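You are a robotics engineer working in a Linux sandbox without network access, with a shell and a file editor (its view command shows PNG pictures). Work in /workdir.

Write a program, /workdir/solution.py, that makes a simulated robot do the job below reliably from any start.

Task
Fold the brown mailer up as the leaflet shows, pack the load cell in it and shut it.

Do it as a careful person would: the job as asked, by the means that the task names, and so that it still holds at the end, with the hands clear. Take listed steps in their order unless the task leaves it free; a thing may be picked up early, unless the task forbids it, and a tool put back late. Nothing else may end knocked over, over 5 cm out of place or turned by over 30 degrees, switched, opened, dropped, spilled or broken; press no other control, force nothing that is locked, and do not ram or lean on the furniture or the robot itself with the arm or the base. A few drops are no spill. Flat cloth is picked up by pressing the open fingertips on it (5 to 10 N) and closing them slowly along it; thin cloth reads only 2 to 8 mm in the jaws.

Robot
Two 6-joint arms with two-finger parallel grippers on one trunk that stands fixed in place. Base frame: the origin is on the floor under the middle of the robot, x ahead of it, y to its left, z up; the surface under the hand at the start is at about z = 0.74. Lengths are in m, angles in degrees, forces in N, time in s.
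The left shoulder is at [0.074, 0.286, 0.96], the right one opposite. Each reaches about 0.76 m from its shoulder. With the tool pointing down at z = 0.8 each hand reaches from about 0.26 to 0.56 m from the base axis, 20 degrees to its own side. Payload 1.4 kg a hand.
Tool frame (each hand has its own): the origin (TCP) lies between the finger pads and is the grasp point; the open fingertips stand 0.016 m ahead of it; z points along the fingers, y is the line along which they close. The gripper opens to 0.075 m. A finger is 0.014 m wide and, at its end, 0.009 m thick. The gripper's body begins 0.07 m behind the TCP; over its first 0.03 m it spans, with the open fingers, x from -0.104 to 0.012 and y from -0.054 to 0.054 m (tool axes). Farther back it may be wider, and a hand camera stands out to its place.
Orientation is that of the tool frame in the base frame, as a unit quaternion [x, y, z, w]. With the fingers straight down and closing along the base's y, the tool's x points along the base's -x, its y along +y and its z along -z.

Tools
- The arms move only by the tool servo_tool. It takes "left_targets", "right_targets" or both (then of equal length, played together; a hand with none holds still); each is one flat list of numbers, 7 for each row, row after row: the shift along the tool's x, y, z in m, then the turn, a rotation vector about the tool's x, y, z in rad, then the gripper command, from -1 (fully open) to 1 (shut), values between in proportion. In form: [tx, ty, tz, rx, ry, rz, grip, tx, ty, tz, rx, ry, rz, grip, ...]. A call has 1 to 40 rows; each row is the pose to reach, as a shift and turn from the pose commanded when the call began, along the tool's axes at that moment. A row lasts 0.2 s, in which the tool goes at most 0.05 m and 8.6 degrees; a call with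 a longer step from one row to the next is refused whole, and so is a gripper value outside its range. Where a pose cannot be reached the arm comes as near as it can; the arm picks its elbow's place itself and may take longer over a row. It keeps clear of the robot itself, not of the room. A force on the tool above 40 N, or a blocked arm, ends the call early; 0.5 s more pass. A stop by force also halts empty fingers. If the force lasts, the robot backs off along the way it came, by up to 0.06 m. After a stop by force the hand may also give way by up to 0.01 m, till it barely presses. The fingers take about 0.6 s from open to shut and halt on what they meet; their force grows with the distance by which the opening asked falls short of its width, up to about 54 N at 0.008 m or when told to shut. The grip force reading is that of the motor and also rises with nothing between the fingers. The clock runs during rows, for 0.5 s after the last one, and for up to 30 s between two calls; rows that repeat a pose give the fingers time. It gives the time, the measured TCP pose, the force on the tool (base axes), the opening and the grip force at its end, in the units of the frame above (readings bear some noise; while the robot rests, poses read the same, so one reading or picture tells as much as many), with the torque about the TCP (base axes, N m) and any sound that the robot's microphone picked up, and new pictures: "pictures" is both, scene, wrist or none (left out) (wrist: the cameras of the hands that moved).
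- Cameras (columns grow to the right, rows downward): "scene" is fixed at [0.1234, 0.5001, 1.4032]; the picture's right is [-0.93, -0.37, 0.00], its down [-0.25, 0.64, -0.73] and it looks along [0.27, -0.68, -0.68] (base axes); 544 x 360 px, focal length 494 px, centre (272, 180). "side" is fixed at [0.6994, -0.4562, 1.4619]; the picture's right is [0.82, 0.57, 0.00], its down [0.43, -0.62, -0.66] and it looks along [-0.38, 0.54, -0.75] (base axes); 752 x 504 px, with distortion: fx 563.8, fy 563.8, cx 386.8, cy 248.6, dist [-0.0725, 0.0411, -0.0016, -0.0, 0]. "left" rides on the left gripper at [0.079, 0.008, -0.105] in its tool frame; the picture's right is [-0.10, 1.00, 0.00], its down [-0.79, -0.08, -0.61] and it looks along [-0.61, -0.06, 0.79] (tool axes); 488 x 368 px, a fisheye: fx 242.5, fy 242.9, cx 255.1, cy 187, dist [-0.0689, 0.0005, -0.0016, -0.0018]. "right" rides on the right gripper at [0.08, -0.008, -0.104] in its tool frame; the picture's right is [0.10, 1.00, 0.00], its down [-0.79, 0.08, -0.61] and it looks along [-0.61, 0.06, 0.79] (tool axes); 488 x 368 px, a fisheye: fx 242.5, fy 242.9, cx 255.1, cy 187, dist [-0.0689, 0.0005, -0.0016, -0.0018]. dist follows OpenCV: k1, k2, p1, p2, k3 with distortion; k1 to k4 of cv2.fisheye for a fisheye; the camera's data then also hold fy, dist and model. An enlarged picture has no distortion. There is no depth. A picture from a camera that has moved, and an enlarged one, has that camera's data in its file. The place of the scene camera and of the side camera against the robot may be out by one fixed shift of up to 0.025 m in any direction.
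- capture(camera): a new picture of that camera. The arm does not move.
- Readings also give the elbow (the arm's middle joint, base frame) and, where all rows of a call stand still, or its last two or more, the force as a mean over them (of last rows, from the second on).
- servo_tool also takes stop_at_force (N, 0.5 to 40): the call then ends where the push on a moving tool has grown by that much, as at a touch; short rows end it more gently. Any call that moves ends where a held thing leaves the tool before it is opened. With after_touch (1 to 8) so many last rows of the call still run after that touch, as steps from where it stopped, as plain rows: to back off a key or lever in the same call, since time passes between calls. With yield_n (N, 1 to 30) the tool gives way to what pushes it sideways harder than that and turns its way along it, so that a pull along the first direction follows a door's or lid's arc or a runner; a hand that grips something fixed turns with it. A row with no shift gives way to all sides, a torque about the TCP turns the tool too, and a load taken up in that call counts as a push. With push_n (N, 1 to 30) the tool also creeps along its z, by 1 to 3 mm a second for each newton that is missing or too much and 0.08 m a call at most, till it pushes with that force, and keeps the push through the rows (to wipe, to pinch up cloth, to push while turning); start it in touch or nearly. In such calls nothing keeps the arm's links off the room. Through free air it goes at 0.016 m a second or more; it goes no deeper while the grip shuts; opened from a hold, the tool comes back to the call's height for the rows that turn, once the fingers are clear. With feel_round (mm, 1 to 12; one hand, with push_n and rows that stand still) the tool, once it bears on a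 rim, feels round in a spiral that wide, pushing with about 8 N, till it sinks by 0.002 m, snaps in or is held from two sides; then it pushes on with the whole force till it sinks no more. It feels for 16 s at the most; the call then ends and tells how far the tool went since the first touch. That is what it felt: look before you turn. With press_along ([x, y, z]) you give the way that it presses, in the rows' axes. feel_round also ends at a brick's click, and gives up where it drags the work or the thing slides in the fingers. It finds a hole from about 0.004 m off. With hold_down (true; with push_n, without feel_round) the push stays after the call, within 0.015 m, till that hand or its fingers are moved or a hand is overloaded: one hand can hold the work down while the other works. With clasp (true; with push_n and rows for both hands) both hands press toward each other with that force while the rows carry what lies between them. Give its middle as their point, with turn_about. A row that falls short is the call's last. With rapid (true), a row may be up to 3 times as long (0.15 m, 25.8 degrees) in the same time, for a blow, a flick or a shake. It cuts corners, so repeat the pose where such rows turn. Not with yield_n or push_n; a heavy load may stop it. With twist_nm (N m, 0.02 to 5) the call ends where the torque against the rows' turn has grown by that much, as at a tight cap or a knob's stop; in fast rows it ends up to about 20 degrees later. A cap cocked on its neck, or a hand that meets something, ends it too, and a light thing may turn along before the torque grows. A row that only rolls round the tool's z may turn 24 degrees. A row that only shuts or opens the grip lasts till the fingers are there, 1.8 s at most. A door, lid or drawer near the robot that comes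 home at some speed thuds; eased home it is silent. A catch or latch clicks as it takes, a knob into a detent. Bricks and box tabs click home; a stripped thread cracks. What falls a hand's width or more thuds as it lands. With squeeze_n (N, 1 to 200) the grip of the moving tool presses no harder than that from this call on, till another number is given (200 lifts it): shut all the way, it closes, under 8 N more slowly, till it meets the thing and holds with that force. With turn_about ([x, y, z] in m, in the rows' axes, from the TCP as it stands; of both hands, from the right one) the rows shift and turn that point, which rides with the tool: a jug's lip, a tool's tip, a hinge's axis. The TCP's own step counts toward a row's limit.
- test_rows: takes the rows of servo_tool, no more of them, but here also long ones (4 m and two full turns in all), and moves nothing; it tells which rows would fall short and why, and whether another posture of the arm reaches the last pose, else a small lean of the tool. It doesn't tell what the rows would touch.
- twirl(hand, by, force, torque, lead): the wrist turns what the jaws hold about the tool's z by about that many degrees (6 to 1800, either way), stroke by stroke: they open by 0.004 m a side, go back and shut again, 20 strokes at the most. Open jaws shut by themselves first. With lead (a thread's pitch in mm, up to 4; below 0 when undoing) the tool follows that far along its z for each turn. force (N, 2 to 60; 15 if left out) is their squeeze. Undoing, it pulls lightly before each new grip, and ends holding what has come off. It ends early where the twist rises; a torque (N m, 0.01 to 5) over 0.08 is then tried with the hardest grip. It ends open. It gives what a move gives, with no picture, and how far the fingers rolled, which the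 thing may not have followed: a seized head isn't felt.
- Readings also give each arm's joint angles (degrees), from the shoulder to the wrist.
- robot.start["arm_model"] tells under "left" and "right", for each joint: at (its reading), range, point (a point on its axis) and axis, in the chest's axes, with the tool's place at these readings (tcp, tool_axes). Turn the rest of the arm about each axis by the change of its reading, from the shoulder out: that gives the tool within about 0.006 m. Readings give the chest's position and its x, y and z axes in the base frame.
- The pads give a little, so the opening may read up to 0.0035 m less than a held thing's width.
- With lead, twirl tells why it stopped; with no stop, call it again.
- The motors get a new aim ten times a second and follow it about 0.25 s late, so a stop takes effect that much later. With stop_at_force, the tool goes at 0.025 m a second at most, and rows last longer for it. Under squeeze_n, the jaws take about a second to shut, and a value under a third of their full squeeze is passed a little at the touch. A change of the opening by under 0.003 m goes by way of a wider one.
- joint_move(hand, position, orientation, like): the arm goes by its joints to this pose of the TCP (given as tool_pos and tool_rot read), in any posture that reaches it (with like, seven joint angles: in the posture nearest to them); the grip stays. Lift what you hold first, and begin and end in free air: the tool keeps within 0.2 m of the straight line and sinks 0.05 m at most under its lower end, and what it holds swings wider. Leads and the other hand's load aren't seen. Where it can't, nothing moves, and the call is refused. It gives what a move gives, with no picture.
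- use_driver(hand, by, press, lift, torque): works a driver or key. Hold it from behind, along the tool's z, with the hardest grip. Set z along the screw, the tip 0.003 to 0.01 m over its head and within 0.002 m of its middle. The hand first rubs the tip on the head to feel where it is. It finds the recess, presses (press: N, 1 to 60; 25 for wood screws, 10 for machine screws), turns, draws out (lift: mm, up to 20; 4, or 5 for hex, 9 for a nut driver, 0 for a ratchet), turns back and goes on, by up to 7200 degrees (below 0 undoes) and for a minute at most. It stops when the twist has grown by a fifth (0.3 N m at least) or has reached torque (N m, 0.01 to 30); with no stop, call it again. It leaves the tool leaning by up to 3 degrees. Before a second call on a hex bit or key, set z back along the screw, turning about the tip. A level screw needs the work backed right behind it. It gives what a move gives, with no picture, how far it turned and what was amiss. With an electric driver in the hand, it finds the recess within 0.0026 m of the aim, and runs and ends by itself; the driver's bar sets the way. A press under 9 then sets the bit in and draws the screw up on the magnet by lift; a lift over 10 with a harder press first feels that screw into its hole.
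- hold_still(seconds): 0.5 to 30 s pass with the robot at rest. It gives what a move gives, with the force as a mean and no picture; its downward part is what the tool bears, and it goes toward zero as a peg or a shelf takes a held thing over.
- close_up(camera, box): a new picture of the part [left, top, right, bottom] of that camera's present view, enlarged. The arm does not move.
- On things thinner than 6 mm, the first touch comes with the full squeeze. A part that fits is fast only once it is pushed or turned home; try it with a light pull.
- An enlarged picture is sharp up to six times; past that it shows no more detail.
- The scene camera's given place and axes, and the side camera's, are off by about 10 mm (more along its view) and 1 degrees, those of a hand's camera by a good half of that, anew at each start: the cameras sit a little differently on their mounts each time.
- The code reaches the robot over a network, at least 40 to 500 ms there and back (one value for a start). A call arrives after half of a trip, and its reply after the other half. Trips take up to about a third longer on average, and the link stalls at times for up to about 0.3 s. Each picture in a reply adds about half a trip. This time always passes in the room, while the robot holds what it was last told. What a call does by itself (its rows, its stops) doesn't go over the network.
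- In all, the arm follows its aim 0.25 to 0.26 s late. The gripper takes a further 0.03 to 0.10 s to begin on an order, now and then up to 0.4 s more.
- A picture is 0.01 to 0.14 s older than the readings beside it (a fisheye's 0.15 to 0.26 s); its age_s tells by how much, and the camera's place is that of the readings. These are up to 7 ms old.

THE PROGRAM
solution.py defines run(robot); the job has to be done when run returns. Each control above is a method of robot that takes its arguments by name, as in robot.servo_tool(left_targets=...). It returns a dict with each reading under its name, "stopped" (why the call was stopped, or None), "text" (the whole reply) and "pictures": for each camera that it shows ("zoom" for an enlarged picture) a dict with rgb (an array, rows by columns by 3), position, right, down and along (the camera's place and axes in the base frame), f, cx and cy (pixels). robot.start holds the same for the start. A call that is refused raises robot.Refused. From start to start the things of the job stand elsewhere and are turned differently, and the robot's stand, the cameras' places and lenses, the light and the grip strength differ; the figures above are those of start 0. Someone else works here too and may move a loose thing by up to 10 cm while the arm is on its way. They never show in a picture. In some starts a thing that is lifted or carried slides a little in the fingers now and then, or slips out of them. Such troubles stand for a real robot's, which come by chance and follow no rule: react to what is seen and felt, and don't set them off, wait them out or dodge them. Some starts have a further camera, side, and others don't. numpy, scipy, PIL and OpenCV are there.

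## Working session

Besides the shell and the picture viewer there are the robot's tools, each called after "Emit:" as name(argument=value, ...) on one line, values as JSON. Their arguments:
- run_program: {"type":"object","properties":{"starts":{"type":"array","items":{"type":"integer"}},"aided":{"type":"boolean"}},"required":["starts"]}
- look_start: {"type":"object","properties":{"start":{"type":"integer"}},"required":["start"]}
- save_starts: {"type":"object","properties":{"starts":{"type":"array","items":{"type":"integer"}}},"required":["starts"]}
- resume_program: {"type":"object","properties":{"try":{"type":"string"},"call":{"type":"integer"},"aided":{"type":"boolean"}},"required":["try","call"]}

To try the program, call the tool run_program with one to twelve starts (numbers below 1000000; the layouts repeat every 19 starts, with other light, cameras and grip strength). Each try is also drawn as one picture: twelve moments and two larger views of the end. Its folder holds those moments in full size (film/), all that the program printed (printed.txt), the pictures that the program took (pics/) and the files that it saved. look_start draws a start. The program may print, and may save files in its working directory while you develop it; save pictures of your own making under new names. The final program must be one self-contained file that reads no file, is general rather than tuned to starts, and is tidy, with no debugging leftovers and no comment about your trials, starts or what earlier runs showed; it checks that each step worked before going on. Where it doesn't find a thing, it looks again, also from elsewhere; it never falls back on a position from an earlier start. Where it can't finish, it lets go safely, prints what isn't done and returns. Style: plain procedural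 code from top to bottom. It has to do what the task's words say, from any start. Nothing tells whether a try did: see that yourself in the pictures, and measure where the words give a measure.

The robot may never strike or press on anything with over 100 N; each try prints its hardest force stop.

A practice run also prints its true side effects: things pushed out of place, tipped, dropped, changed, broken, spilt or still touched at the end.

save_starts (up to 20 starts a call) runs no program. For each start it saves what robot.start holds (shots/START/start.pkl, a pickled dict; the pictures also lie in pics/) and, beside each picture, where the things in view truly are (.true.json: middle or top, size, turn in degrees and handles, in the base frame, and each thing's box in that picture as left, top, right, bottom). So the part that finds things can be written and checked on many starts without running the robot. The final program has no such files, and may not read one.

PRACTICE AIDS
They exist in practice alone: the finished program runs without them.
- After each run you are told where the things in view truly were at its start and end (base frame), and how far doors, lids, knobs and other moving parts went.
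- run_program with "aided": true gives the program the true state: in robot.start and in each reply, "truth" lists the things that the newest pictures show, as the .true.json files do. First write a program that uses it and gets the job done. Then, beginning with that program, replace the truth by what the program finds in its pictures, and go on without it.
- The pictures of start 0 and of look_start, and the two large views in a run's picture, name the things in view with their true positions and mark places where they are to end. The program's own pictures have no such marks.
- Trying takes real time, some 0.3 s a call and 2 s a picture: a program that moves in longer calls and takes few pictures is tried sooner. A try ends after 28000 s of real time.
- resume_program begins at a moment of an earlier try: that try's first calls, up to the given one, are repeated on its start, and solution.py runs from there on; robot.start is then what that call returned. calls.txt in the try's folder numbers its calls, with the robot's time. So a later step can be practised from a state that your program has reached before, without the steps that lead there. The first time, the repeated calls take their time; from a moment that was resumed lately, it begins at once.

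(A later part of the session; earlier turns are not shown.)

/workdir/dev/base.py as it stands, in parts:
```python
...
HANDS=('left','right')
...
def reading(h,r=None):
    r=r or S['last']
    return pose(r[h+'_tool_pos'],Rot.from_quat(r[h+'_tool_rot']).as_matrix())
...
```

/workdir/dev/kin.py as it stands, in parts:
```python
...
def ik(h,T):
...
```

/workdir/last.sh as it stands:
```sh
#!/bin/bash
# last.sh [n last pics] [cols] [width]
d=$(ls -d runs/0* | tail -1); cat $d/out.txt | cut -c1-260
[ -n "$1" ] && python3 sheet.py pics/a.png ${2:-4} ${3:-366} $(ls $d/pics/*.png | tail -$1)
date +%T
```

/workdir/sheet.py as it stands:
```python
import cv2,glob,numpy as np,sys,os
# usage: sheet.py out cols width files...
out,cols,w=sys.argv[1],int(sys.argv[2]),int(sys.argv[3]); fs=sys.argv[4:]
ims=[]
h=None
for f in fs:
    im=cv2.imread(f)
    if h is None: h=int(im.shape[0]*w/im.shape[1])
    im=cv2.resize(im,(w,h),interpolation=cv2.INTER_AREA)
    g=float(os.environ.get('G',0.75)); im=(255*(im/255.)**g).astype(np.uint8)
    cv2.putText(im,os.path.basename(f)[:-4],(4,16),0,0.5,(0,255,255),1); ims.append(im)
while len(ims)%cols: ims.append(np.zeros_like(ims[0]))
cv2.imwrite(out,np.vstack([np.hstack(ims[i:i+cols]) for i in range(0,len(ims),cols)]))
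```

```bash
cd /workdir/dev; for f in s5 s6 e16 e17 e18 lib mk dry tr over a14; do echo "#### $f"; cat $f.py; done
```

```text
#### s5
def wall_hold(h,a=90,gap=0,f=3,x=31,tilt=48,v=-80):
    s=SIDE[h];return pinch('front',s*x,v,{'front':a},90+s*tilt,-s,gap,(0,0,-f))
def ear_keys(h,wall,ang,to=155):
    s=SIDE[h];name=wall[0]+'ear'+TAG[h];A=lambda a:{**ang,name:a};L=lambda c,az,by:lean(mirrored(s,c),mirrored(s,az),by)
    if wall=='front':
        return [touch(name,s*99,-63,A(0),L(-20,-10,46),12)]+[touch(name,s*99,-63,A(a),L(-20,-10,46),f=1.5) for a in np.linspace(10,to,9)]
    R=lambda a:L(np.interp(a,[0,50],[-75,-90]),np.interp(a,[10,60],[0,-60]),45)
    return [touch(name,s*99,68,A(0),R(0),18)]+[touch(name,s*99,68,A(a),R(a),f=1.5) for a in np.linspace(10,to,9)]
def fold_ear(h,wall):
    ks=ear_keys(h,wall,tang());s=SIDE[h]
    do(h,shift(ks[0],(s*50,0,60)),shift(ks[0],(s*30,0,8)),ks[0])
    do(h,*ks[1:],step=.012,hold=6);see(wall+' ear',h,ks[-1]['pt'])
    do(h,*[free(k) for k in ks[-1:3:-2]],shift(free(ks[4]),(s*40,0,40)));see('  rest',h)
def let_go(h,k):
    k=free(k);do(h,k,hold=1);k={**k,'gap':22};do(h,k,squeeze_n=200);do(h,back_off(k,25),shift(back_off(k,50),(0,0,40)))
def handover(h):
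    o=other(h);k=wall_hold(h,88,0,0);w=shift(k,(0,-3,0),gap=30)
    do(h,shift(back_off(w,50),(0,0,50)),shift(back_off(w,20),(0,0,15)),hold=1);do(h,w,step=.008,hold=1)
    do(h,k,squeeze_n=45,hold=1);see('both %.1f'%opening(h),h);assert opening(h)>1
    let_go(o,S['held']);S['held']={**wall_hold(h),'M':S['M']};do(h,S['held']);see('handed',h,move=True)
def side_pinch(h,out,gap,z=14,f=0,x=76,y=1,front=38):
    s=SIDE[h];return key((s*x,y,z),side_R(s,out,front),(0,s*np.sign(side_R(s,0,front)[0,1])*gap/2,17.5),gap,(0,0,-f))
def pull_back(h,b,l=0,off=0,f=0):
    s=SIDE[h];R=lean(mirrored(s,0),mirrored(s,-15),60);sg=np.sign(R[1,1])
    p,n=on("flap",s*42,200,{'back':b,'lid':l},-1.4-off);return key(p,R,(0,sg*37,17.5),74,f*n,{'back':b,'lid':l})
def go_under(h,hold):
    o=other(h);s=SIDE[h];ks=roll_keys(h,{**tang(),'front':76});R=ks[0]['R'];pt=corner(R,[0,0,-1])
    do(h,key((s*215,-8,80),R,pt),key((s*205,-8,4),R,pt))
    do(o,hold,{**hold,'M':tilted(s,8)},hold=1);see("tilted",h)
    do(h,key((s*166,-8,4),R,pt))
    play({o:path(o,[command(o,hold)],.01),h:path(h,[command(h,ks[0])],.01)})
    return ks
def take_front(h,a,v=-80):
    k={**wall_hold(h,a,0,0,v=v),'R':wall_hold(h,max(a+6,65))['R']};w={**k,'gap':30}
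    do(h,shift(back_off(w,50),(0,0,50)),shift(back_off(w,20),(0,0,15)),hold=1);do(h,w,step=.008,hold=1)
    do(h,k,squeeze_n=45,hold=1);see('took %.1f'%opening(h),h)
    S['held']={**wall_hold(h,91,v=v),'M':S['M']};do(h,S['held'],step=.008,turn=4,hold=2);see('up',h)
def tuck_side(h,ks):
    P=lambda *a,**k:side_pinch(h,*a,**k)
    do(h,*ks[4:9],step=.008,hold=1);see('over',h)
    do(h,P(28,46,13,2,front=32,y=-3),P(15,42,13,2,front=35,y=-1),P(5,38,14,1),step=.008,turn=4,hold=2);see('down %.1f'%opening(h),h)
    do(h,P(0,13,14,0,76),step=.004,hold=1);do(h,P(0,0,14,0,69.7),hold=1,squeeze_n=10);see('shut %.1f'%opening(h),h)
def seat(h):
    s=SIDE[h];p=where(h);p[0]=s*69.7
    P=lambda out,f=0:key(p,side_R(s,out,38),END,0,(0,0,-f))
    do(h,P(0,5),step=.01,hold=1,squeeze_n=12)
    for a in (7,10,13):
        r=do(h,P(-a,5),turn=2,hold=2);see('rolled %d %.1f'%(a,opening(h)),h)
        if 'heard' in r: break
    do(h,P(0,3),turn=3,hold=1);return P(0,3)
def off_side(h):
    k=side_pinch(h,0,0,14,0,69.7);do(h,k,hold=1);k=side_pinch(h,0,26,14,0,82.7);do(h,k,squeeze_n=200);do(h,shift(k,(0,-10,50)),step=.015);do(h,shift(k,(SIDE[h]*40,-30,100)))
#### s6
def unit(v): return np.array(v,float)/np.linalg.norm(v)
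def hinge(name,ang,along):
    """Point on the hinge of a lid panel, the way the unbent panel points and the way it folds."""
    P=frames({**ang,name:0})[name];_,pt,ax,_=PANELS[name]
    p=(pt[0],along) if ax[0]==0 else (along,pt[1])
    return apply(P,mm(*p,0))*1000,P[:3,:3]@np.cross([*ax,0],[0,0,-1]),P[:3,2]
def jaws(e,n,toward,tilt):
    """Fingers pointing against e and closing along n, leant (camera first) by tilt to the side toward."""
    t=np.cross(e,n);t*=np.sign(t@toward)
    z=-(e*np.cos(np.radians(tilt))+t*np.sin(np.radians(tilt)));return z,t
def wing_R(h,ang):
    tilt=38 if h=='left' else 20
    s=SIDE[h];K,e,n=hinge('wing'+TAG[h],ang,0);up=np.cross(e,n);up*=np.sign(up[2])
    z=-(e*np.cos(np.radians(tilt))+up*np.sin(np.radians(tilt)));x=-(up+z*np.sin(np.radians(tilt)));x=unit(x)
    return np.stack([x,np.cross(z,x),z],1)
def curl(name,ang,along,R,steps,r=30):
    K,e,n=hinge(name,ang,along);side=np.sign(R[:,1]@n);ks=[]
    for a,gap,off,f in steps:
        c,s=np.cos(np.radians(a)),np.sin(np.radians(a));m=c*n-s*e;d=R.T@m
        pt=(7*np.tanh(8*d[0]),side*(gap/2+3.75+3.75*np.tanh(8*d[1]*side)),17.5)
        ks.append(key(K+r*(c*e+s*n)-(1.4+off)*m,R,pt,gap,f*m,{**ang,name:a}))
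    return ks
CURL=[(0,0,12,0),(10,0,0,1),(30,10,0,2),(50,30,0,2),(70,44,0,2),(90,44,0,2),(110,40,0,2),(130,32,0,2)]
def clamp(name,ang,along,R,gap,depth=22,back=0,F=(0,0,0),a=170):
    K,e,n=hinge(name,ang,along);side=np.sign(R[:,1]@n)
    return key(K-depth*e-(1.4+back)*n,R,(0,-side*gap/2,17.5),gap,F,{**ang,name:a})
def flat_hold(h,ang,gap=0,f=0):
    R=wing_R(h,ang);K,e,n=hinge('wing'+TAG[h],ang,130);return key(K-18*e,R,END,gap,(0,0,-f),dict(ang))
def cell_key(p,R,gap): return key(p,R,(0,0,2),gap)
#### e16
def main():
    S['held']={**wall_hold('right',x=35,tilt=45,v=-74),'M':S['M']};retruth()
    fold_ear('left','back');fold_ear('left','front')
    handover('left')
    fold_ear('right','back');fold_ear('right','front');mark('ears')
    ks=go_under('right',wall_hold('left',87))
    do('right',*ks[1:4],step=.015,hold=1);do('left',S['held'],hold=1)
    do('right',ks[4],hold=2);see('outer up','right',move=True)
    do('right',*[free(k) for k in ks[3:1:-1]],back_off(ks[2],40),shift(back_off(ks[2],40),(0,0,60)));see('outer rest','right')
    handover('right');mark('hand3')
    h='left';ks=go_under(h,wall_hold('right',87))
    do(h,*ks[1:4],step=.015,hold=1);do('right',S['held'],hold=1);see('up',h,move=True)
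    do(h,*ks[4:9],step=.008,hold=1);see('over',h);mark('over')
    P=lambda *a,**k:side_pinch(h,*a,**k)
    do(h,P(28,46,13,2,front=32,y=-3),P(15,42,13,2,front=35,y=-1),P(5,38,14,1),step=.008,turn=4,hold=2);see('down %.1f'%opening(h),h)
    do(h,P(0,13,14,0,76),step=.004,hold=1);do(h,P(0,0,14,0,69.7),hold=1,squeeze_n=8);see('shut %.1f'%opening(h),h);mark('shut')
    let_go('right',S['held']);see('free','right')
    b=tang()['back'];k=pull_back('right',b,0,10);do('right',shift(k,(80,0,20)),k)
    for b,l in ((65,0),(75,0),(83,0),(90,4),(90,12)):
        do('right',pull_back('right',b,l,f=1),step=.008,hold=1);see(str(b),'right')
    mark('pulled')
#### e17
def main():
    S['only']='outerL topL innerL front back outerR topR innerR fearR bearR'.split()
    retruth();let_go('right',S['held']);do('right',key((170,-40,140),side_R(1,40,20)));off_side('left');see('free','left',move=True);take_front('left',tang()['front'],-83)
    h='right';A=tang();ks=roll_keys(h,A);k=touch('innerR',162,-6,{**A,'topR':1,'innerR':1},ks[1]['R'],14)
    do(h,shift(k,(40,0,90)),shift(k,(40,0,10)),k);do(h,*ks[2:4],step=.015)
    tuck_side(h,ks);seat(h);off_side(h);let_go('left',S['held']);see('tray','left',move=True);mark('tray');park('left');park('right');snap('scene',.15);snap('side',.15)
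#### e18
def lid_state():
    t=tang();return {**{n+s:90 for n in('bear','fear','outer','top','inner') for s in 'LR'},'front':t['front'],'back':t['back'],'lid':t['lid']}
CURL=[(0,0,12,0),(10,0,0,1),(30,10,0,2.5),(50,30,0,3),(70,44,0,3),(90,44,0,3),(110,42,0,3),(130,38,0,3)]
def fold_wing(h,A,sq=50):
    s=SIDE[h];n='wing'+TAG[h];R=wing_R(h,A);ks=curl(n,A,136,R,CURL)
    do(h,shift(ks[0],(s*45,0,40)),shift(ks[0],(s*30,0,5)),hold=1);do(h,ks[0],step=.01)
    do(h,*ks[1:4],step=.01,hold=1);see('50',h);do(h,*ks[4:6],step=.01,hold=1);see('90',h);do(h,*ks[6:],step=.01,hold=1);see('130',h)
    k=clamp(n,A,134,R,20,30,F=(-s*2,0,0));do(h,k,step=.008,hold=1);see('150',h)
    k=clamp(n,A,134,R,0,30,-2.8);do(h,k,squeeze_n=sq,hold=2);see('clamped %.1f'%opening(h),h)
    return k
def off_wing(h,A):
    n='wing'+TAG[h];R=wing_R(h,A);do(h,clamp(n,A,134,R,52,30,4),squeeze_n=200,hold=1);k=clamp(n,A,136,R,52,-40,4);do(h,k,step=.012);see('off',h)
    do(h,shift(k,(SIDE[h]*30,0,50)))
def main():
    S['only']='front back lid flap wingL wingR'.split();retruth()
    A=lid_state();k=flat_hold('left',A,36);do('left',shift(k,(-90,0,50)),shift(k,(-70,0,10)),hold=1);do('left',k,step=.01,hold=1)
    do('left',flat_hold('left',A),squeeze_n=45,hold=1);do('left',flat_hold('left',A,0,5));see('holding %.1f'%opening(h:='left'),'left')
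    kR=fold_wing('right',A)
    do('left',flat_hold('left',A),hold=1);do('left',k,squeeze_n=200);do('left',shift(k,(-85,0,10)),step=.015)
    do('right',{**kR,'F':np.array([0,1,-7.])});mark('wingR')
    fold_wing('left',A,15);off_wing('left',A);mark('wingL')
    R=rx(10)@lean(180,180,30);ks=curl('flap',A,-5,R,[(0,0,12,0),(10,0,0,1.5),(30,10,0,3.5),(50,30,0,4.5),(70,46,0,4.5),(90,46,0,4.5),(110,44,0,4.5),(125,40,0,4.5)],32)
    do(h,shift(ks[0],(-70,0,50)),shift(ks[0],(0,0,40)),hold=1);do(h,ks[0],step=.01)
    do(h,*ks[1:4],step=.01,hold=1);see('50',h);do(h,*ks[4:6],step=.01,hold=1);see('90',h);do(h,*ks[6:],step=.01,hold=1);see('130',h);mark('flap')
#### lib
import os
os.chdir('/workdir/dev')
for f in 'base kin vis fit cal mov geo key'.split(): exec(open('/workdir/dev/'+f+'.py').read())
from functools import lru_cache
@lru_cache(None)
def hand_pts(gap):
    c,hf=hand_boxes(gap);return box_points(c,hf,0.005),box_points(c,hf,0.012),c,hf
def gaps(h,k,other=None,ang=None,skip=(),tip=8):
    """clearances (mm); points within tip mm of the finger ends are ignored against panels in skip"""
    M=S['M'] if k['M'] is None else k['M'];T=world(k);L,Lc,c,hf=hand_pts(round(k['gap']));P=apply(T,L);F=stack(k['ang'] or ang or {});out={}
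    out['reach']=ik(h,T)[1]
    balls,r=arm_balls(h,T);D=(np.array([[0,0,.86]]),np.array([[.207,.41,.025]]))
    out['deck']=1000*min(box_dist(P,*D).min(),box_dist(balls,*D).min()-r)
    body=L[:,2]<0.0175-tip/1000
    out['table']=1000*(P[L[:,2]<-.02,2].min()-.74);out['tipz']=1000*(P[:,2].min()-.74)
    Q=apply(np.linalg.inv(M),P)
    for i,n in enumerate(NAMES):
        l=apply(np.linalg.inv(F[i]),Q[body] if n in skip else Q);uv=np.clip(np.round((l[:,:2]*1000+[200,150])*2),0,799).astype(int)
        out[n]=1000*(np.hypot(DIST[i][uv[:,1],uv[:,0]],l[:,2]).min()-HALF)
    if other:
        o=HANDS[h=='left'];U=world(other);_,Oc,oc,ohf=hand_pts(round(other['gap']));ob,_=arm_balls(o,U)
        A=np.linalg.inv(U)@T;B=np.linalg.inv(A)
        out['hands']=1000*min(box_dist(apply(A,Lc),oc,ohf).min(),box_dist(apply(B,Oc),c,hf).min(),box_dist(apply(np.linalg.inv(U),balls),oc,ohf).min()-r,box_dist(apply(np.linalg.inv(T),ob),c,hf).min()-r,np.linalg.norm(balls[:,None]-ob,axis=2).min()-2*r)
    return out
def low_(g,lim=20): return ' '.join(f'{n}={v:.0f}' for n,v in sorted(g.items(),key=lambda x:x[1]) if v<lim)
def table(h,keys,other=None,ang=None,skip=(),lim=20):
    for i,k in enumerate(keys): print(' ',i,k['p'],low_(gaps(h,k,other,ang,skip),lim))
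def render(items,ang,name='/workdir/pics/a.png',views=((-90,20),(0,10),(-90,89)),scale=1.3,M=None):
    """items: list of keys (mailer frame)"""
    ims=[]
    for az,el in views:
        d=np.array([np.cos(np.radians(el))*np.cos(np.radians(az)),np.cos(np.radians(el))*np.sin(np.radians(az)),np.sin(np.radians(el))]);r=np.cross([0,0,1],d);r/=np.linalg.norm(r);u=np.cross(d,r)
        im=np.full((460,520,3),255,np.uint8);px=lambda X:np.c_[260+scale*1000*X@r,300-scale*1000*X@u].astype(np.int32)
        for n,F in frames(ang).items(): cv2.polylines(im,[px(apply(F,np.c_[np.array(PANELS[n][3])/1000,np.zeros(len(PANELS[n][3]))]))],True,(30,90,160),1,cv2.LINE_AA)
        for k,col in zip(items,[(200,0,0),(0,140,0),(0,0,220),(120,120,120)]*5):
            T=np.linalg.inv(S['M'])@world(k)
            for c,hf in zip(*hand_boxes(k['gap'])):
                X=apply(T,c+hf*np.array([[a,b,e] for a in(-1,1) for b in(-1,1) for e in(-1,1)]));cv2.polylines(im,[cv2.convexHull(px(X))],True,col,1,cv2.LINE_AA)
        ims.append(im)
    cv2.imwrite(name,np.hstack(ims))
#### mk
import sys,pickle,base64,glob,os
os.chdir('/workdir/dev')
libs=[l for l in 'base kin vis fit cal mov geo key'.split() if os.path.exists(l+'.py')]
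s=''.join(open(f+'.py').read() for f in libs+sys.argv[1].split('+'))
if len(sys.argv)>2:
    d=glob.glob(f'/workdir/runs/{int(sys.argv[2]):03d}_*')[0]
    st=pickle.load(open(d+'/marks.pkl','rb'))[sys.argv[3]]
    s=s.replace('STATE=None','STATE=%r'%base64.b64encode(pickle.dumps(st)).decode())
    print('resume',os.path.basename(d),'call',st['n'])
open('/workdir/solution.py','w').write(s)
#### dry
import os,sys
os.makedirs('/tmp/dry',exist_ok=True);os.chdir('/tmp/dry');open('out.txt','w').close()
G={'__name__':'dry'};exec(compile(open('/workdir/solution.py').read(),'solution.py','exec'),G)
np=G['np'];S=G['S'];Rot=G['Rot']
class Fake:
    def r(s,new={}):
        r=dict(S['last']);r['stopped']=None;r.pop('truth',None)
        for h in G['HANDS']:
            T=new.get(h,S['cmd'][h]);r[h+'_tool_pos']=T[:3,3];r[h+'_tool_rot']=Rot.from_matrix(T[:3,:3]).as_quat()
        r['pictures']={};return r
    def servo_tool(s,**k):
        new={}
        for h in G['HANDS']:
            if h+'_targets' in k:
                for row in np.reshape(k[h+'_targets'],(-1,7)):
                    new[h]=S['cmd'][h]@G['pose'](row[:3],G['rv'](row[3:6]));q,m=G['ik'](h,new[h])
                    if m<0.3: G['say']('DRY row out of reach',h,q,S['n']);break
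        o={h:(new.get(h,S['cmd'][h]),S['grip'][h]) for h in G['HANDS']};c=G['clear'](o,S['M'])
        bad={n:v for n,v in c.items() if '_' not in n and v<8 and 'reach' not in n}
        if bad: G['say']('DRY',S['n'],bad)
        return s.r(new)
    def hold_still(s,**k): return s.r()
    def joint_move(s,hand,position,orientation,**k): return s.r({hand:G['pose'](position,Rot.from_quat(orientation).as_matrix())})
G['zoom']=G['peek']=G['retruth']=G['snap']=G['relook']=G['capture']=G['state']=lambda *a,**k:None
G['run'](Fake());print(open('out.txt').read())
#### tr
# tr.py RUN from to : tips in the true mailer frame
import sys,glob
exec(open('/workdir/dev/lib.py').read())
d=glob.glob(f'/workdir/runs/{int(sys.argv[1]):03d}_*')[0];S.update(pickle.load(open(d+'/marks.pkl','rb'))['end'])
for n,r,c,b in pickle.load(open(d+'/log.pkl','rb')):
    for t in r.get('truth',[]) or []:S['truth'][t['name']]=t
    if 'left_tool_pos' in r and int(sys.argv[2])<=n<=int(sys.argv[3]):
        S['last']=r;S['cmd']=c;S['M']=flat(.4024,.0348,-74.24)@np.linalg.inv(flat(.4,.043,-73))@mailer()
        print(n,r['clock'],*[f"{h[0]} aim {aim(h,END)} at {where(h,END)} o {opening(h):.1f} g {r[h+'_grip_force']:.0f}" for h in HANDS])
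#### over
# over.py RUN call,call,... : believed model drawn on the wrist pictures
import sys,glob
exec(open('/workdir/dev/lib.py').read())
d=glob.glob(f'/workdir/runs/{int(sys.argv[1]):03d}_*')[0];S.update(pickle.load(open(d+'/marks.pkl','rb'))['end'])
LOG=pickle.load(open(d+'/log.pkl','rb'));want=[int(x) for x in sys.argv[2].split(',')] if len(sys.argv)>2 else None;ims=[];S['truth']={}
for n,r,c,b in LOG:
    if 'left_tool_pos' in r:S['last']=r
    for t in r.get('truth',[]) or []:S['truth'][t['name']]=t
    for h,p in (r.get('pictures') or {}).items():
        if h in HANDS and 'brown mailer' in S['truth']:
            if want is None: print(n,h,end='; ')
            elif n in want:
                M=flat(.4024,.0348,-74.24)@np.linalg.inv(flat(.4,.043,-73))@mailer();A=tang();A.setdefault('back',64)
                im=draw(p,np.linalg.inv(true_pose(h)@S['X'][h])@M,A,2)[:,130:880];cv2.putText(im,str(n)+h,(5,20),0,.7,(0,255,255),2);ims.append(im)
if ims: cv2.imwrite('/workdir/pics/a.png',np.hstack(ims))

#### a14
exec(open('/workdir/dev/lib.py').read());[exec(open(f+'.py').read(),globals()) for f in('s3','s4','s5','s6')]
S['dq']={h:np.zeros(6) for h in HANDS};S['M']=flat(.464,.09,-88)
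A={'front':88,'back':84,'lid':6,**{n+t:90 for n in('bear','fear','outer','top','inner') for t in 'LR'}}
print(hinge('wingR',A,130),hinge('flap',A,0))
H=flat_hold('left',A);table('left',[H],skip=('lid','wingL'),lim=40)
R=wing_R('right',A);ks=curl('wingR',A,133,R,CURL)+[clamp('wingR',A,133,R,6)];table('right',ks,H,skip=('wingR',),lim=25)
H=ks[-1];A['wingR']=170
R=wing_R('left',A);ks=curl('wingL',A,133,R,CURL)+[clamp('wingL',A,133,R,6)];table('left',ks,H,skip=('wingL',),lim=25)
A['wingL']=95
R=rx(10)@lean(180,180,30);ks=curl('flap',A,-15,R,CURL,32);table('left',ks,H,skip=('flap',),lim=25)
render([H,ks[-2]],ks[-2]['ang'])
```

```bash
cd /workdir/dev; for f in fit cal e3; do echo "#### $f"; cat $f.py; done; cd ..; ./last.sh
```

```text
#### fit

NAMES=list(PANELS)
def rim_points():
    pts,dirs,own=[],[],[]
    for i,n in enumerate(NAMES):
        o=np.array(PANELS[n][3],float)
        if np.sum(o[:,0]*np.roll(o[:,1],-1)-o[:,1]*np.roll(o[:,0],-1))<0: o=o[::-1]
        for a,b in zip(o,np.roll(o,-1,0)):
            L=np.linalg.norm(b-a);k=max(1,int(L/4))
            for u in (np.arange(k)+.5)/k:
                pts.append([*(a+u*(b-a))/1000,0]);dirs.append([*(b-a)/L,0]);own.append(i)
    return np.array(pts),np.array(dirs),np.array(own)
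RIM,ALONG,OWNER=rim_points()
OUT=np.cross(ALONG,[0,0,1])
MASKS=np.zeros((len(NAMES),800,800),np.uint8)
for _i,_n in enumerate(NAMES): cv2.fillPoly(MASKS[_i],[np.round((np.array(PANELS[_n][3])+[200,150])*2*8).astype(np.int32)],1,shift=3)
def stack(ang):
    F=frames(ang);return np.array([F[n] for n in NAMES])
def hits(F,eye,X):
    """For rays from eye through X: the ray parameter (1 at X) at which each panel is met, inf if it is not."""
    Fi=np.linalg.inv(F);e=Fi[:,:3,:3]@eye+Fi[:,:3,3]
    d=np.einsum('pij,nj->pni',Fi[:,:3,:3],X-eye)
    best=np.full(d.shape[:2],np.inf)
    for z in (-HALF,HALF):
        t=(z-e[:,2:3])/np.where(np.abs(d[...,2])<1e-9,1e-9,d[...,2])
        uv=np.clip(np.round(((e[:,None,:2]+t[...,None]*d[...,:2])*1000+[200,150])*2),0,799).astype(int)
        inside=MASKS[np.arange(len(F))[:,None],uv[...,1],uv[...,0]]>0
        best=np.minimum(best,np.where(inside&(t>0),t,np.inf))
    return best
def features(p):
    im=cv2.GaussianBlur(p['rgb'].astype(np.float32),(0,0),0.7)
    r,g,b=im[...,0],im[...,1],im[...,2]
    warm=np.log((r+4)/(g+4))
    card=(warm>0.15)&(warm<0.45)&(g>b+3)&(r>40)
    k=np.exp(-np.median(warm[card])) if card.sum()>50 else 0.78
    return np.dstack([g-k*r,warm,np.log(im.mean(-1)+5)])
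def silhouette(p,Tcm,F):
    eye=np.linalg.inv(Tcm)[:3,3];R=F[OWNER,:3,:3]
    rot=lambda V:np.einsum('nij,nj->ni',R,V)
    X=rot(RIM)+F[OWNER,:3,3];t=rot(ALONG);up=R[:,:,2];o=rot(OUT)
    w=np.cross(t,X-eye);w/=np.linalg.norm(w,axis=1)[:,None]
    w*=np.sign((w*o).sum(1))[:,None]
    side=np.sign((w*up).sum(1))
    X=X+up*(side*HALF)[:,None]
    free=~np.isfinite(hits(F,eye,X+w*0.002)).any(0)&~np.isfinite(hits(F,eye,X+w*0.005)).any(0)
    q=project(p,apply(Tcm,X));tq=project(p,apply(Tcm,X+t*0.001))-q
    n=np.stack([tq[:,1],-tq[:,0]],1);n/=np.linalg.norm(n,axis=1)[:,None]+1e-9
    n*=np.sign((n*(project(p,apply(Tcm,X+w*0.001))-q)).sum(1))[:,None]
    H,W=p['rgb'].shape[:2]
    ok=free&(q[:,0]>4)&(q[:,0]<W-5)&(q[:,1]>4)&(q[:,1]<H-5)&(apply(Tcm,X)[:,2]>0.01)
    local=RIM+np.outer(side*HALF,[0,0,1])
    return np.nonzero(ok)[0],local[ok],q[ok],n[ok]
def find_edges(feat,q,n,reach):
    s=np.arange(-reach-3,reach+3.01,0.5)
    P=sample(feat,q[:,None]+s[None,:,None]*n[:,None])
    g=P[...,0];d=g[:,8:-4]-g[:,4:-8];s=s[6:-6]
    ok=(P[:,:-12,1]>0.10)&(P[:,12:,1]<0.08)&(g[:,12:]>8)
    sc=np.where(ok,d,0)*np.exp(-0.5*(s/reach)**2)
    j=np.clip(sc.argmax(1),1,len(s)-2);i=np.arange(len(q))
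    a,b,c=d[i,j-1],d[i,j],d[i,j+1]
    off=s[j]+0.25*np.clip((c-a)/np.maximum(2*b-a-c,1e-6),-2,2)
    return off,sc[i,j]>3
def twist(v): return pose(v[:3],rv(v[3:6]))
def fit_view(p,Tcm,ang={},reaches=(22,16,10,6,4,3,3)):
    feat=features(p);F=stack(ang)
    for reach in reaches:
        idx,local,q,n=silhouette(p,Tcm,F)
        off,ok=find_edges(feat,q,n,reach)
        X=(np.einsum('nij,nj->ni',F[OWNER[idx],:3,:3],local)+F[OWNER[idx],:3,3])[ok];q,n,off=q[ok],n[ok],off[ok]
        J=np.stack([((project(p,apply(Tcm@twist(np.eye(6)[k]*1e-5),X))-q)*n).sum(1)/1e-5 for k in range(6)],1)
        v=np.zeros(6)
        for _ in range(5):
            w=1/(1+((off-J@v)/(reach*0.2))**2)
            v=np.linalg.solve((J.T*w)@J+np.diag([1e4]*3+[1e2]*3),(J.T*w)@off)
        Tcm=Tcm@twist(v)
    return Tcm,ok.sum(),len(ok),np.median(np.abs(off-J@v)),(idx[ok],off-J@v)
def draw(p,Tcm,ang={},k=2):
    im=cv2.resize((255*(p['rgb'][...,::-1]/255.)**.75).astype(np.uint8),None,fx=k,fy=k,interpolation=cv2.INTER_CUBIC);F=stack(ang)
    X=np.einsum('nij,nj->ni',F[OWNER,:3,:3],RIM)+F[OWNER,:3,3]
    vis=hits(F,np.linalg.inv(Tcm)[:3,3],X).min(0)>0.95
    for u in (project(p,apply(Tcm,X[vis]))+.5)*k*16: cv2.circle(im,tuple(np.clip(u,-1e6,1e6).astype(int).tolist()),20,(0,0,255),-1,cv2.LINE_AA,4)
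    return im
#### cal

TIP=np.array([0.005,0.0385,0.016])
def find_tip(gray,guess):
    K=4;x0,y0=np.round(guess).astype(int)-[30,32]
    w=cv2.resize(gray[y0:y0+80,x0:x0+60],None,fx=K,fy=K,interpolation=cv2.INTER_CUBIC)
    dark=np.percentile(w[-10*K:],15);light=np.percentile(w[:25*K],40)
    n,lab,st,_=cv2.connectedComponentsWithStats((w<dark+0.5*(light-dark)).astype(np.uint8))
    v,u=np.nonzero(lab==1+np.argmax(st[1:,4]));top=v<v.min()+1.5*K
    return np.array([u[top].mean()+.5,v.min()+.5])/K-.5+[x0,y0]
def calibrate(views,M0):
    """views: (hand, tool reading, picture, mailer in camera frame)"""
    X0={};tips={};lens={}
    for h in HANDS:
        mine=[v for v in views if v[0]==h]
        X0[h]=np.linalg.inv(mine[-1][1])@cam_pose(mine[-1][2]);lens[h]={k:v for k,v in mine[-1][2].items() if k!='rgb'}
        gray=np.median([v[2]['rgb'].mean(-1) for v in mine],0).astype(np.float32)
        tips[h]=np.array([find_tip(gray,project(lens[h],apply(np.linalg.inv(X0[h]),TIP*[1,s,1]))) for s in(-1,1)])
    Q=[ik(v[0],v[1])[0] for v in views]
    def unpack(P):
        return M0@pose([P[0],P[1],0],rv([0,0,P[2]])),{h:np.degrees(P[3+12*i:9+12*i]) for i,h in enumerate(HANDS)},{h:X0[h]@twist(P[9+12*i:15+12*i]) for i,h in enumerate(HANDS)}
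    prior=np.array([.03,.03,.1]+2*([.035]*6+[.006,.006,.009]+[.01]*3))
    def res(P):
        M,dq,X=unpack(P);out=[]
        for q,(h,_,_,Tcm) in zip(Q,views):
            G=fk(h,q+dq[h]);E=G@X[h]@Tcm@np.linalg.inv(M);tip=apply(G,[0,0,.016])
            out+=[*(apply(E,tip)-tip)*1000,*np.degrees(Rot.from_matrix(E[:3,:3]).as_rotvec())*4]
        for h in HANDS: out+=list(3*(project(lens[h],apply(np.linalg.inv(X[h]),[TIP*[1,-1,1],TIP]))-tips[h]).ravel())
        return np.r_[out,0.7*P/prior]
    s=least_squares(res,np.zeros(27),loss='soft_l1',f_scale=1.5,x_scale=prior)
    M,S['dq'],S['X']=unpack(s.x);S['lens']=lens
    say('cal',s.x[:3]*[1000,1000,57.3],S['dq'],s.x[9:15]*([1000]*3+[57.3]*3),s.x[21:27]*([1000]*3+[57.3]*3))
    say(s.fun[:6*len(views)].reshape(-1,6).std(0),np.abs(s.fun[:6*len(views)]).max(),s.fun[6*len(views):6*len(views)+8]/3)
    return M
def true_pose(h,r=None): return fk(h,ik(h,reading(h,r))[0]+S['dq'][h])
#### e3
def resync(h,T):
    r=ROBOT.joint_move(hand=h,position=T[:3,3].tolist(),orientation=Rot.from_matrix(T[:3,:3]).as_quat().tolist())
    S['cmd'][h]=T.copy();note(r);show(h,'jm')
def main():
    M=mailer();c=M[:3,3];views=[]
    for h in HANDS: resync(h,pose([0.27,SIGN[h]*0.3,1.0],R0))
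    for h,sg in (('left',1),('right',-1)):
        az=np.degrees(np.arctan2(c[1]-sg*.3,c[0]-.06))
        for (dx,dy,z,yaw,tilt,roll) in [(0,0,.16,0,-10,0),(-.03,.06,.08,50,-10,0),(.03,-.05,.07,-50,-15,0),(.05,0,.1,0,-30,20),(-.06,0,.07,0,5,-20),(0,-.06,.12,20,-30,0)]:
            T=pose(c+rz(az)@[dx,dy,z],rz(az)@ry(tilt)@rx(roll)@rz(yaw)@R0)
            assert ik(h,T)[1]>1,ik(h,T)
            p=go(h,T,hold=2,pictures='wrist')['pictures'][h]
            say(h,ik(h,reading(h))[0]-ik(h,T)[0])
            Tcm,n,N,e,_=fit_view(p,np.linalg.inv(cam_pose(p))@M);views.append((h,reading(h),p,Tcm))
        go(h,pose([0.27,sg*0.3,0.95],R0))
    S['M']=calibrate(views,M)
    mark('cal')
    for h in HANDS:
        q0=np.array([30,40,80,40,90,0.])
        go(h,fk(h,q0))
        for d in (3,-3,-2.75,-2.5,-2.25,-2,-1.5,-1,0,1,0.5,0,-0.5,-1):
            go(h,fk(h,q0+d),step=.01,turn=2)
            say(h,d,np.round((ik(h,reading(h))[0]-q0-d)*10,1),S['last'][h+'_wrist_force'])
        note(ROBOT.hold_still(seconds=2))
        say(h,d,np.round((ik(h,reading(h))[0]-q0-d)*10,1))
        go(h,pose([0.27,SIGN[h]*0.3,0.95],R0))
holding 2.2 t 416.2 l [-39.3  57.8 100.6] F [ 0.3  0.2 -8.1] | front=87.7 back=81.3 lid=5.5 | [0.47, 0.096, 0.741] -87.0 0
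50 t 421.9 r [86.2 47.  83.2] F [-3.5  0.1 -0.2] | front=87.4 back=81.4 lid=5.6 wingR=46.4 | [0.469, 0.096, 0.741] -87.0 0
90 t 423.5 r [64.  43.7 84.3] F [-2.5  0.9 -0.1] | front=87.4 back=81.4 lid=5.5 wingR=87.8 | [0.469, 0.096, 0.741] -87.0 0
130 t 425.6 r [48.1 49.6 85.7] F [-2.5  1.8 -0.1] | front=87.3 back=81.2 lid=5.5 wingR=126.4 | [0.469, 0.095, 0.741] -87.0 0
150 t 427.7 r [32.5 43.8 88. ] F [-1.9  0.2  0.4] | front=87.2 back=81.2 lid=5.5 wingR=150.7 | [0.469, 0.095, 0.741] -87.0 0
clamped 5.1 t 429.1 r [35.2 50.1 87.2] F [-0.8  0.4  0.2] | front=87.1 back=81.3 lid=4.8 wingR=172.0 | [0.467, 0.095, 0.741] -87.0 0
== mark wingR call 264 t 434.2
50 t 439.5 l [-81.2  58.6 102. ] F [ 2.5 -1.1 -3.7] | front=86.6 back=81.2 lid=3.2 wingL=44.1 wingR=172.0 | [0.465, 0.095, 0.741] -86.0 0
90 t 441.5 l [-59.   53.4 102.3] F [ 2.1  0.5 -3.3] | front=86.6 back=81.2 lid=3.2 wingL=94.5 wingR=172.0 | [0.465, 0.095, 0.741] -86.0 0
130 t 443.6 l [-39.5  59.  105.6] F [ 1.4  1.3 -3.4] | front=86.6 back=80.9 lid=3.2 wingL=142.2 wingR=172.0 | [0.466, 0.095, 0.741] -87.0 0
150 t 445.9 l [-25.7  50.5 107.1] F [ 2.   0.2 -3.4] | front=86.6 back=80.6 lid=3.6 wingL=157.0 wingR=172.0 | [0.466, 0.095, 0.741] -87.0 0
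clamped 6.2 t 447.6 l [-26.   53.6 108.1] F [ 0.6  1.1 -4.1] | front=86.6 back=79.6 lid=5.6 wingL=172.0 wingR=172.0 | [0.465, 0.094, 0.741] -86.0 0
off t 450.6 l [-97.   40.6 108.3] F [ 0.2  0.3 -3.5] | front=86.2 back=79.6 lid=5.3 wingL=92.1 wingR=172.0 | [0.465, 0.094, 0.741] -86.0 0
== mark wingL call 280 t 451.8
50 t 458.1 l [ -7.9  68.2 180. ] F [ 1.6 -3.5 -6.8] | front=85.9 back=79.6 lid=5.8 wingL=92.1 wingR=172.0 flap=17.0 | [0.465, 0.094, 0.741] -86.0 0
90 t 460.1 l [ -5.5  80.3 177.5] F [  2.3  -0.6 -10.3] | front=85.9 back=79.6 lid=5.9 wingL=92.1 wingR=172.0 flap=15.0 | [0.464, 0.094, 0.741] -85.0 0
130 t 461.5 l [ -5.3  85.3 167.1] F [  2.7   1.5 -11.1] | front=85.8 back=79.6 lid=5.6 wingL=92.1 wingR=172.0 flap=13.9 | [0.465, 0.094, 0.741] -86.0 0
== mark flap call 288 t 461.5
== mark end call 288 t 461.5
11:19:39
```

```bash
cd /workdir/dev; python3 tr.py 56 278 290; python3 over.py 56; echo; python3 over.py 56 284,286,288
```

```text
278 450.6 l aim [-103.7   34.2   94.8] at [-98.6  41.  108.3] o 52.3 g 0 r aim [47.4 47.8 43. ] at [34.6 54.4 84. ] o 5.1 g 55
280 451.8 l aim [-133.7   33.7  144.8] at [-130.6   36.8  150.3] o 52.3 g 0 r aim [47.4 47.8 43. ] at [34.6 54.3 84. ] o 5.1 g 55
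281 454.2 l aim [-12.1  84.6 203.4] at [-12.2  83.5 224.8] o 0.0 g 38 r aim [47.4 47.8 43. ] at [34.4 54.2 84. ] o 5.1 g 55
282 455.7 l aim [-12.2  83.6 163.4] at [-10.3  85.5 187. ] o 0.0 g 37 r aim [47.3 46.8 43. ] at [34.6 53.5 84.1] o 5.1 g 55
283 458.1 l aim [ -6.1  28.3 143.4] at [-10.   70.2 180. ] o 29.3 g 0 r aim [47.4 47.8 43. ] at [34.5 53.8 84.1] o 5.1 g 55
285 460.1 l aim [ -7.7  45.9 126.3] at [ -6.3  83.4 177.5] o 45.1 g 0 r aim [48.3 48.  43. ] at [35.5 53.9 84.1] o 5.1 g 55
287 461.5 l aim [ -8.1  58.5 115.7] at [ -7.7  87.3 167.1] o 39.2 g 0 r aim [47.4 47.8 43. ] at [34.6 53.6 84. ] o 5.1 g 55
248 left; 252 right; 254 right; 256 right; 258 right; 260 right; 268 left; 270 left; 272 left; 274 left; 276 left; 279 left; 284 left; 286 left; 288 left; 
```

View /workdir/pics/a.png

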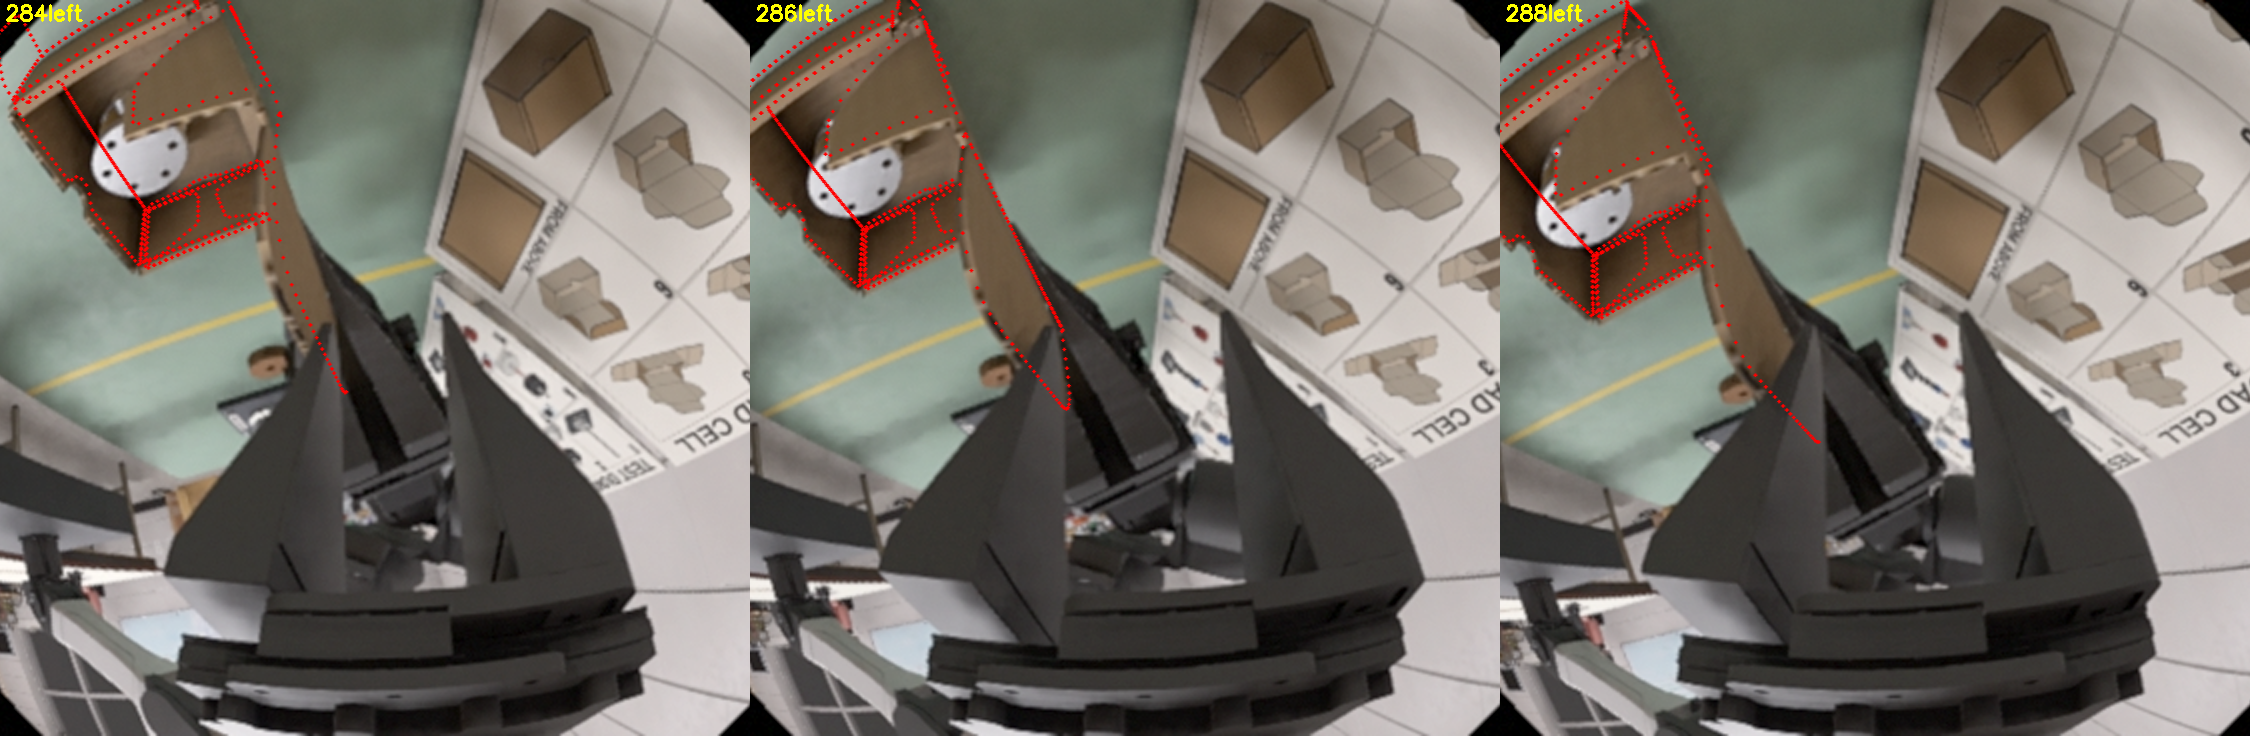

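```bash
cd /workdir/dev; cat errs.py; cat > a15.py <<'E'
import glob,sys
exec(open('/workdir/dev/lib.py').read())
for run,lo,hi in ((56,244,290),):
  d=glob.glob(f'/workdir/runs/{run:03d}_*')[0];prev=None
  for n,r,c,b in pickle.load(open(d+'/log.pkl','rb')):
    if 'left_tool_pos' in r:
        for h in HANDS:
            q=ik(h,c[h])[0]
            if prev is not None and np.abs(q-prev[h]).max()>.5: print(n,h[0],q,'move',np.round(q-prev[h]),'err',ik(h,reading(h,r))[0]-q,r[h+'_wrist_force'])
        prev={h:ik(h,c[h])[0] for h in HANDS}
E
python3 a15.py | cut -c1-200
```

```text
import sys,glob
exec(open('/workdir/dev/lib.py').read())
L=pickle.load(open(glob.glob('/workdir/runs/%03d_*'%int(sys.argv[1]))[0]+'/log.pkl','rb'));h=sys.argv[2]
for n,r,c,_ in L:
    if h+'_tool_pos' in r:
        q=ik(h,c[h])[0];print(n,r['clock'],q,joints(h,r)-q,(reading(h,r)[:3,3]-c[h][:3,3])*1000,r[h+'_wrist_force'])
245 l [  4.1  51.1  71.3  53.4  37.5 -72.2] move [  9.  -1.   4. -14.   0.  14.] err [-0.3  0.  -1.9  1.5 -3.1 -3. ] [-0.2, 0.6, 0.5]
247 l [  4.1  52.7  72.3  53.8  40.9 -72.3] move [-0.  2.  1.  0.  3. -0.] err [-0.3 -1.6 -2.8  1.5 -6.2 -2.8] [-1.8, 0.8, 4.4]
249 r [ 12.6  65.1  52.1  44.   17.5 -67.2] move [  1.  28. -22. -15. -20.  13.] err [-0.3  0.3 -1.1  1.3 -0.3 -0.7] [0.7, -0.7, 1.0]
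250 r [ 15.8  64.6  55.1  33.9  18.6 -59.1] move [  3.  -0.   3. -10.   1.   8.] err [-0.3  0.7 -0.5  1.4 -0.7 -0.9] [-10.8, -2.2, 1.3]
251 r [ 18.2  59.2  67.6  25.5  17.1 -55.5] move [ 2. -5. 12. -8. -2.  4.] err [-1.4  0.7 -0.7  1.4  0.6 -1.6] [-10.1, -1.5, 0.6]
253 r [ 20.3  58.2  69.7  17.7  19.3 -51.1] move [ 2. -1.  2. -8.  2.  4.] err [-0.9  0.6  0.4  0.6 -0.6  0.2] [4.4, -1.3, -0.9]
255 r [ 21.7  58.5  69.1  12.1  22.2 -47.3] move [ 1.  0. -1. -6.  3.  4.] err [-0.5  0.2  0.6  2.1 -0.7 -0.3] [-4.7, -2.5, -0.1]
257 r [ 23.7  58.   70.   11.1  21.6 -44.1] move [ 2. -1.  1. -1. -1.  3.] err [-0.8  0.6 -0.1  0.9  0.3 -0.4] [2.9, -0.8, -0.4]
259 r [ 22.7  59.8  66.7  13.7  22.3 -44.5] move [-1.  2. -3.  3.  1. -0.] err [-0.2 -0.1  0.8  0.5 -0.1 -1.2] [-5.2, -0.6, -0.3]
261 l [  4.1  51.1  71.3  53.4  37.5 -72.2] move [ 0. -2. -1. -0. -3.  0.] err [-0.2 -0.1 -2.   2.5 -3.1 -3. ] [-0.4, 0.1, 0.5]
263 l [ -6.3  53.   65.5  70.8  37.5 -89.1] move [-10.   2.  -6.  17.  -0. -17.] err [ 0.   0.8 -3.4  2.9 -3.  -4. ] [-4.9, -2.1, -0.3]
264 r [ 22.5  62.5  68.2  16.3  27.8 -44.9] move [-0.  3.  1.  3.  6. -0.] err [-0.  -2.5 -1.  -1.8 -5.  -0.3] [6.8, 1.0, 5.8]
265 l [ -5.4  58.8  54.8  74.5  37.4 -87.7] move [  1.   6. -11.   4.  -0.   1.] err [-0.3  1.7 -5.5  4.2 -2.8 -4.4] [-2.9, -0.2, -0.8]
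266 l [ -1.9  57.6  58.2  67.8  37.2 -82. ] move [ 4. -1.  3. -7. -0.  6.] err [-0.2  1.3 -3.9  3.  -2.7 -3.8] [4.6, 1.9, 0.6]
267 l [ -0.2  52.   69.9  63.2  35.1 -80. ] move [ 2. -6. 12. -5. -2.  2.] err [-1.3  0.8 -3.7  1.8 -1.5 -5.2] [5.3, 3.3, 0.2]
269 l [  2.2  50.3  72.5  56.2  35.  -76.5] move [ 2. -2.  3. -7. -0.  4.] err [-1.1  0.5 -2.2  2.8 -1.8 -4. ] [-3.8, 1.7, -0.2]
271 l [  4.1  49.7  72.9  50.4  36.3 -73.1] move [ 2. -1.  0. -6.  1.  3.] err [-0.6 -0.3 -1.1  2.6 -2.4 -2.8] [-2.2, 1.3, -0.2]
273 l [  6.4  48.7  74.5  50.   36.1 -69.6] move [ 2. -1.  2. -0. -0.  3.] err [-1.  -0.3 -1.2  1.4 -1.8 -3.2] [2.5, 1.5, -0.9]
275 l [  5.6  50.5  71.5  52.   37.7 -69.9] move [-1.  2. -3.  2.  2. -0.] err [-0.1 -0.5 -1.7  2.6 -3.  -3.3] [11.0, 3.4, 0.4]
277 l [  6.   45.9  79.5  48.1  37.8 -69.1] move [ 0. -5.  8. -4.  0.  1.] err [-0.5 -0.  -1.9  1.8 -3.  -3.8] [10.0, 2.7, -1.8]
278 l [ -2.9  47.   76.8  61.   37.2 -83.5] move [ -9.   1.  -3.  13.  -1. -14.] err [-0.2  0.6 -3.   3.  -2.6 -4.3] [-7.6, -3.3, 0.8]
280 l [ -6.7  45.2  68.3  76.2  37.5 -89.8] move [-4. -2. -8. 15.  0. -6.] err [-0.6  1.6 -2.5  3.2 -2.9 -4.8] [-3.8, -1.6, -1.4]
281 l [ 16.1  45.7  47.8  68.4  65.3 -64.4] move [ 23.   1. -20.  -8.  28.  25.] err [-1.  -4.3  3.9 -2.5 -3.2 -2.4] [-12.5, 3.2, -4.1]
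282 l [ 16.1  44.6  59.   58.4  65.3 -64.4] move [  0.  -1.  11. -10.   0.   0.] err [-0.9 -3.4  2.  -1.6 -3.3 -2.2] [-7.7, 2.1, -2.0]
283 l [ 19.   40.4  69.   59.3  65.2 -61.1] move [ 3. -4. 10.  1. -0.  3.] err [-2.1 -4.2  1.7 -8.4 -0.1 -4. ] [-3.8, 3.6, -0.6]
285 l [ 18.7  40.5  73.1  51.6  67.  -61.9] move [-0.  0.  4. -8.  2. -1.] err [-1.8 -4.9  0.2 -6.4 -1.2 -3. ] [-3.4, 2.0, 3.6]
287 l [ 18.6  39.5  78.4  42.8  68.2 -62.2] move [-0. -1.  5. -9.  1. -0.] err [-1.7 -5.2  0.7 -5.  -1.6 -2.6] [2.1, 2.3, 5.7]
```

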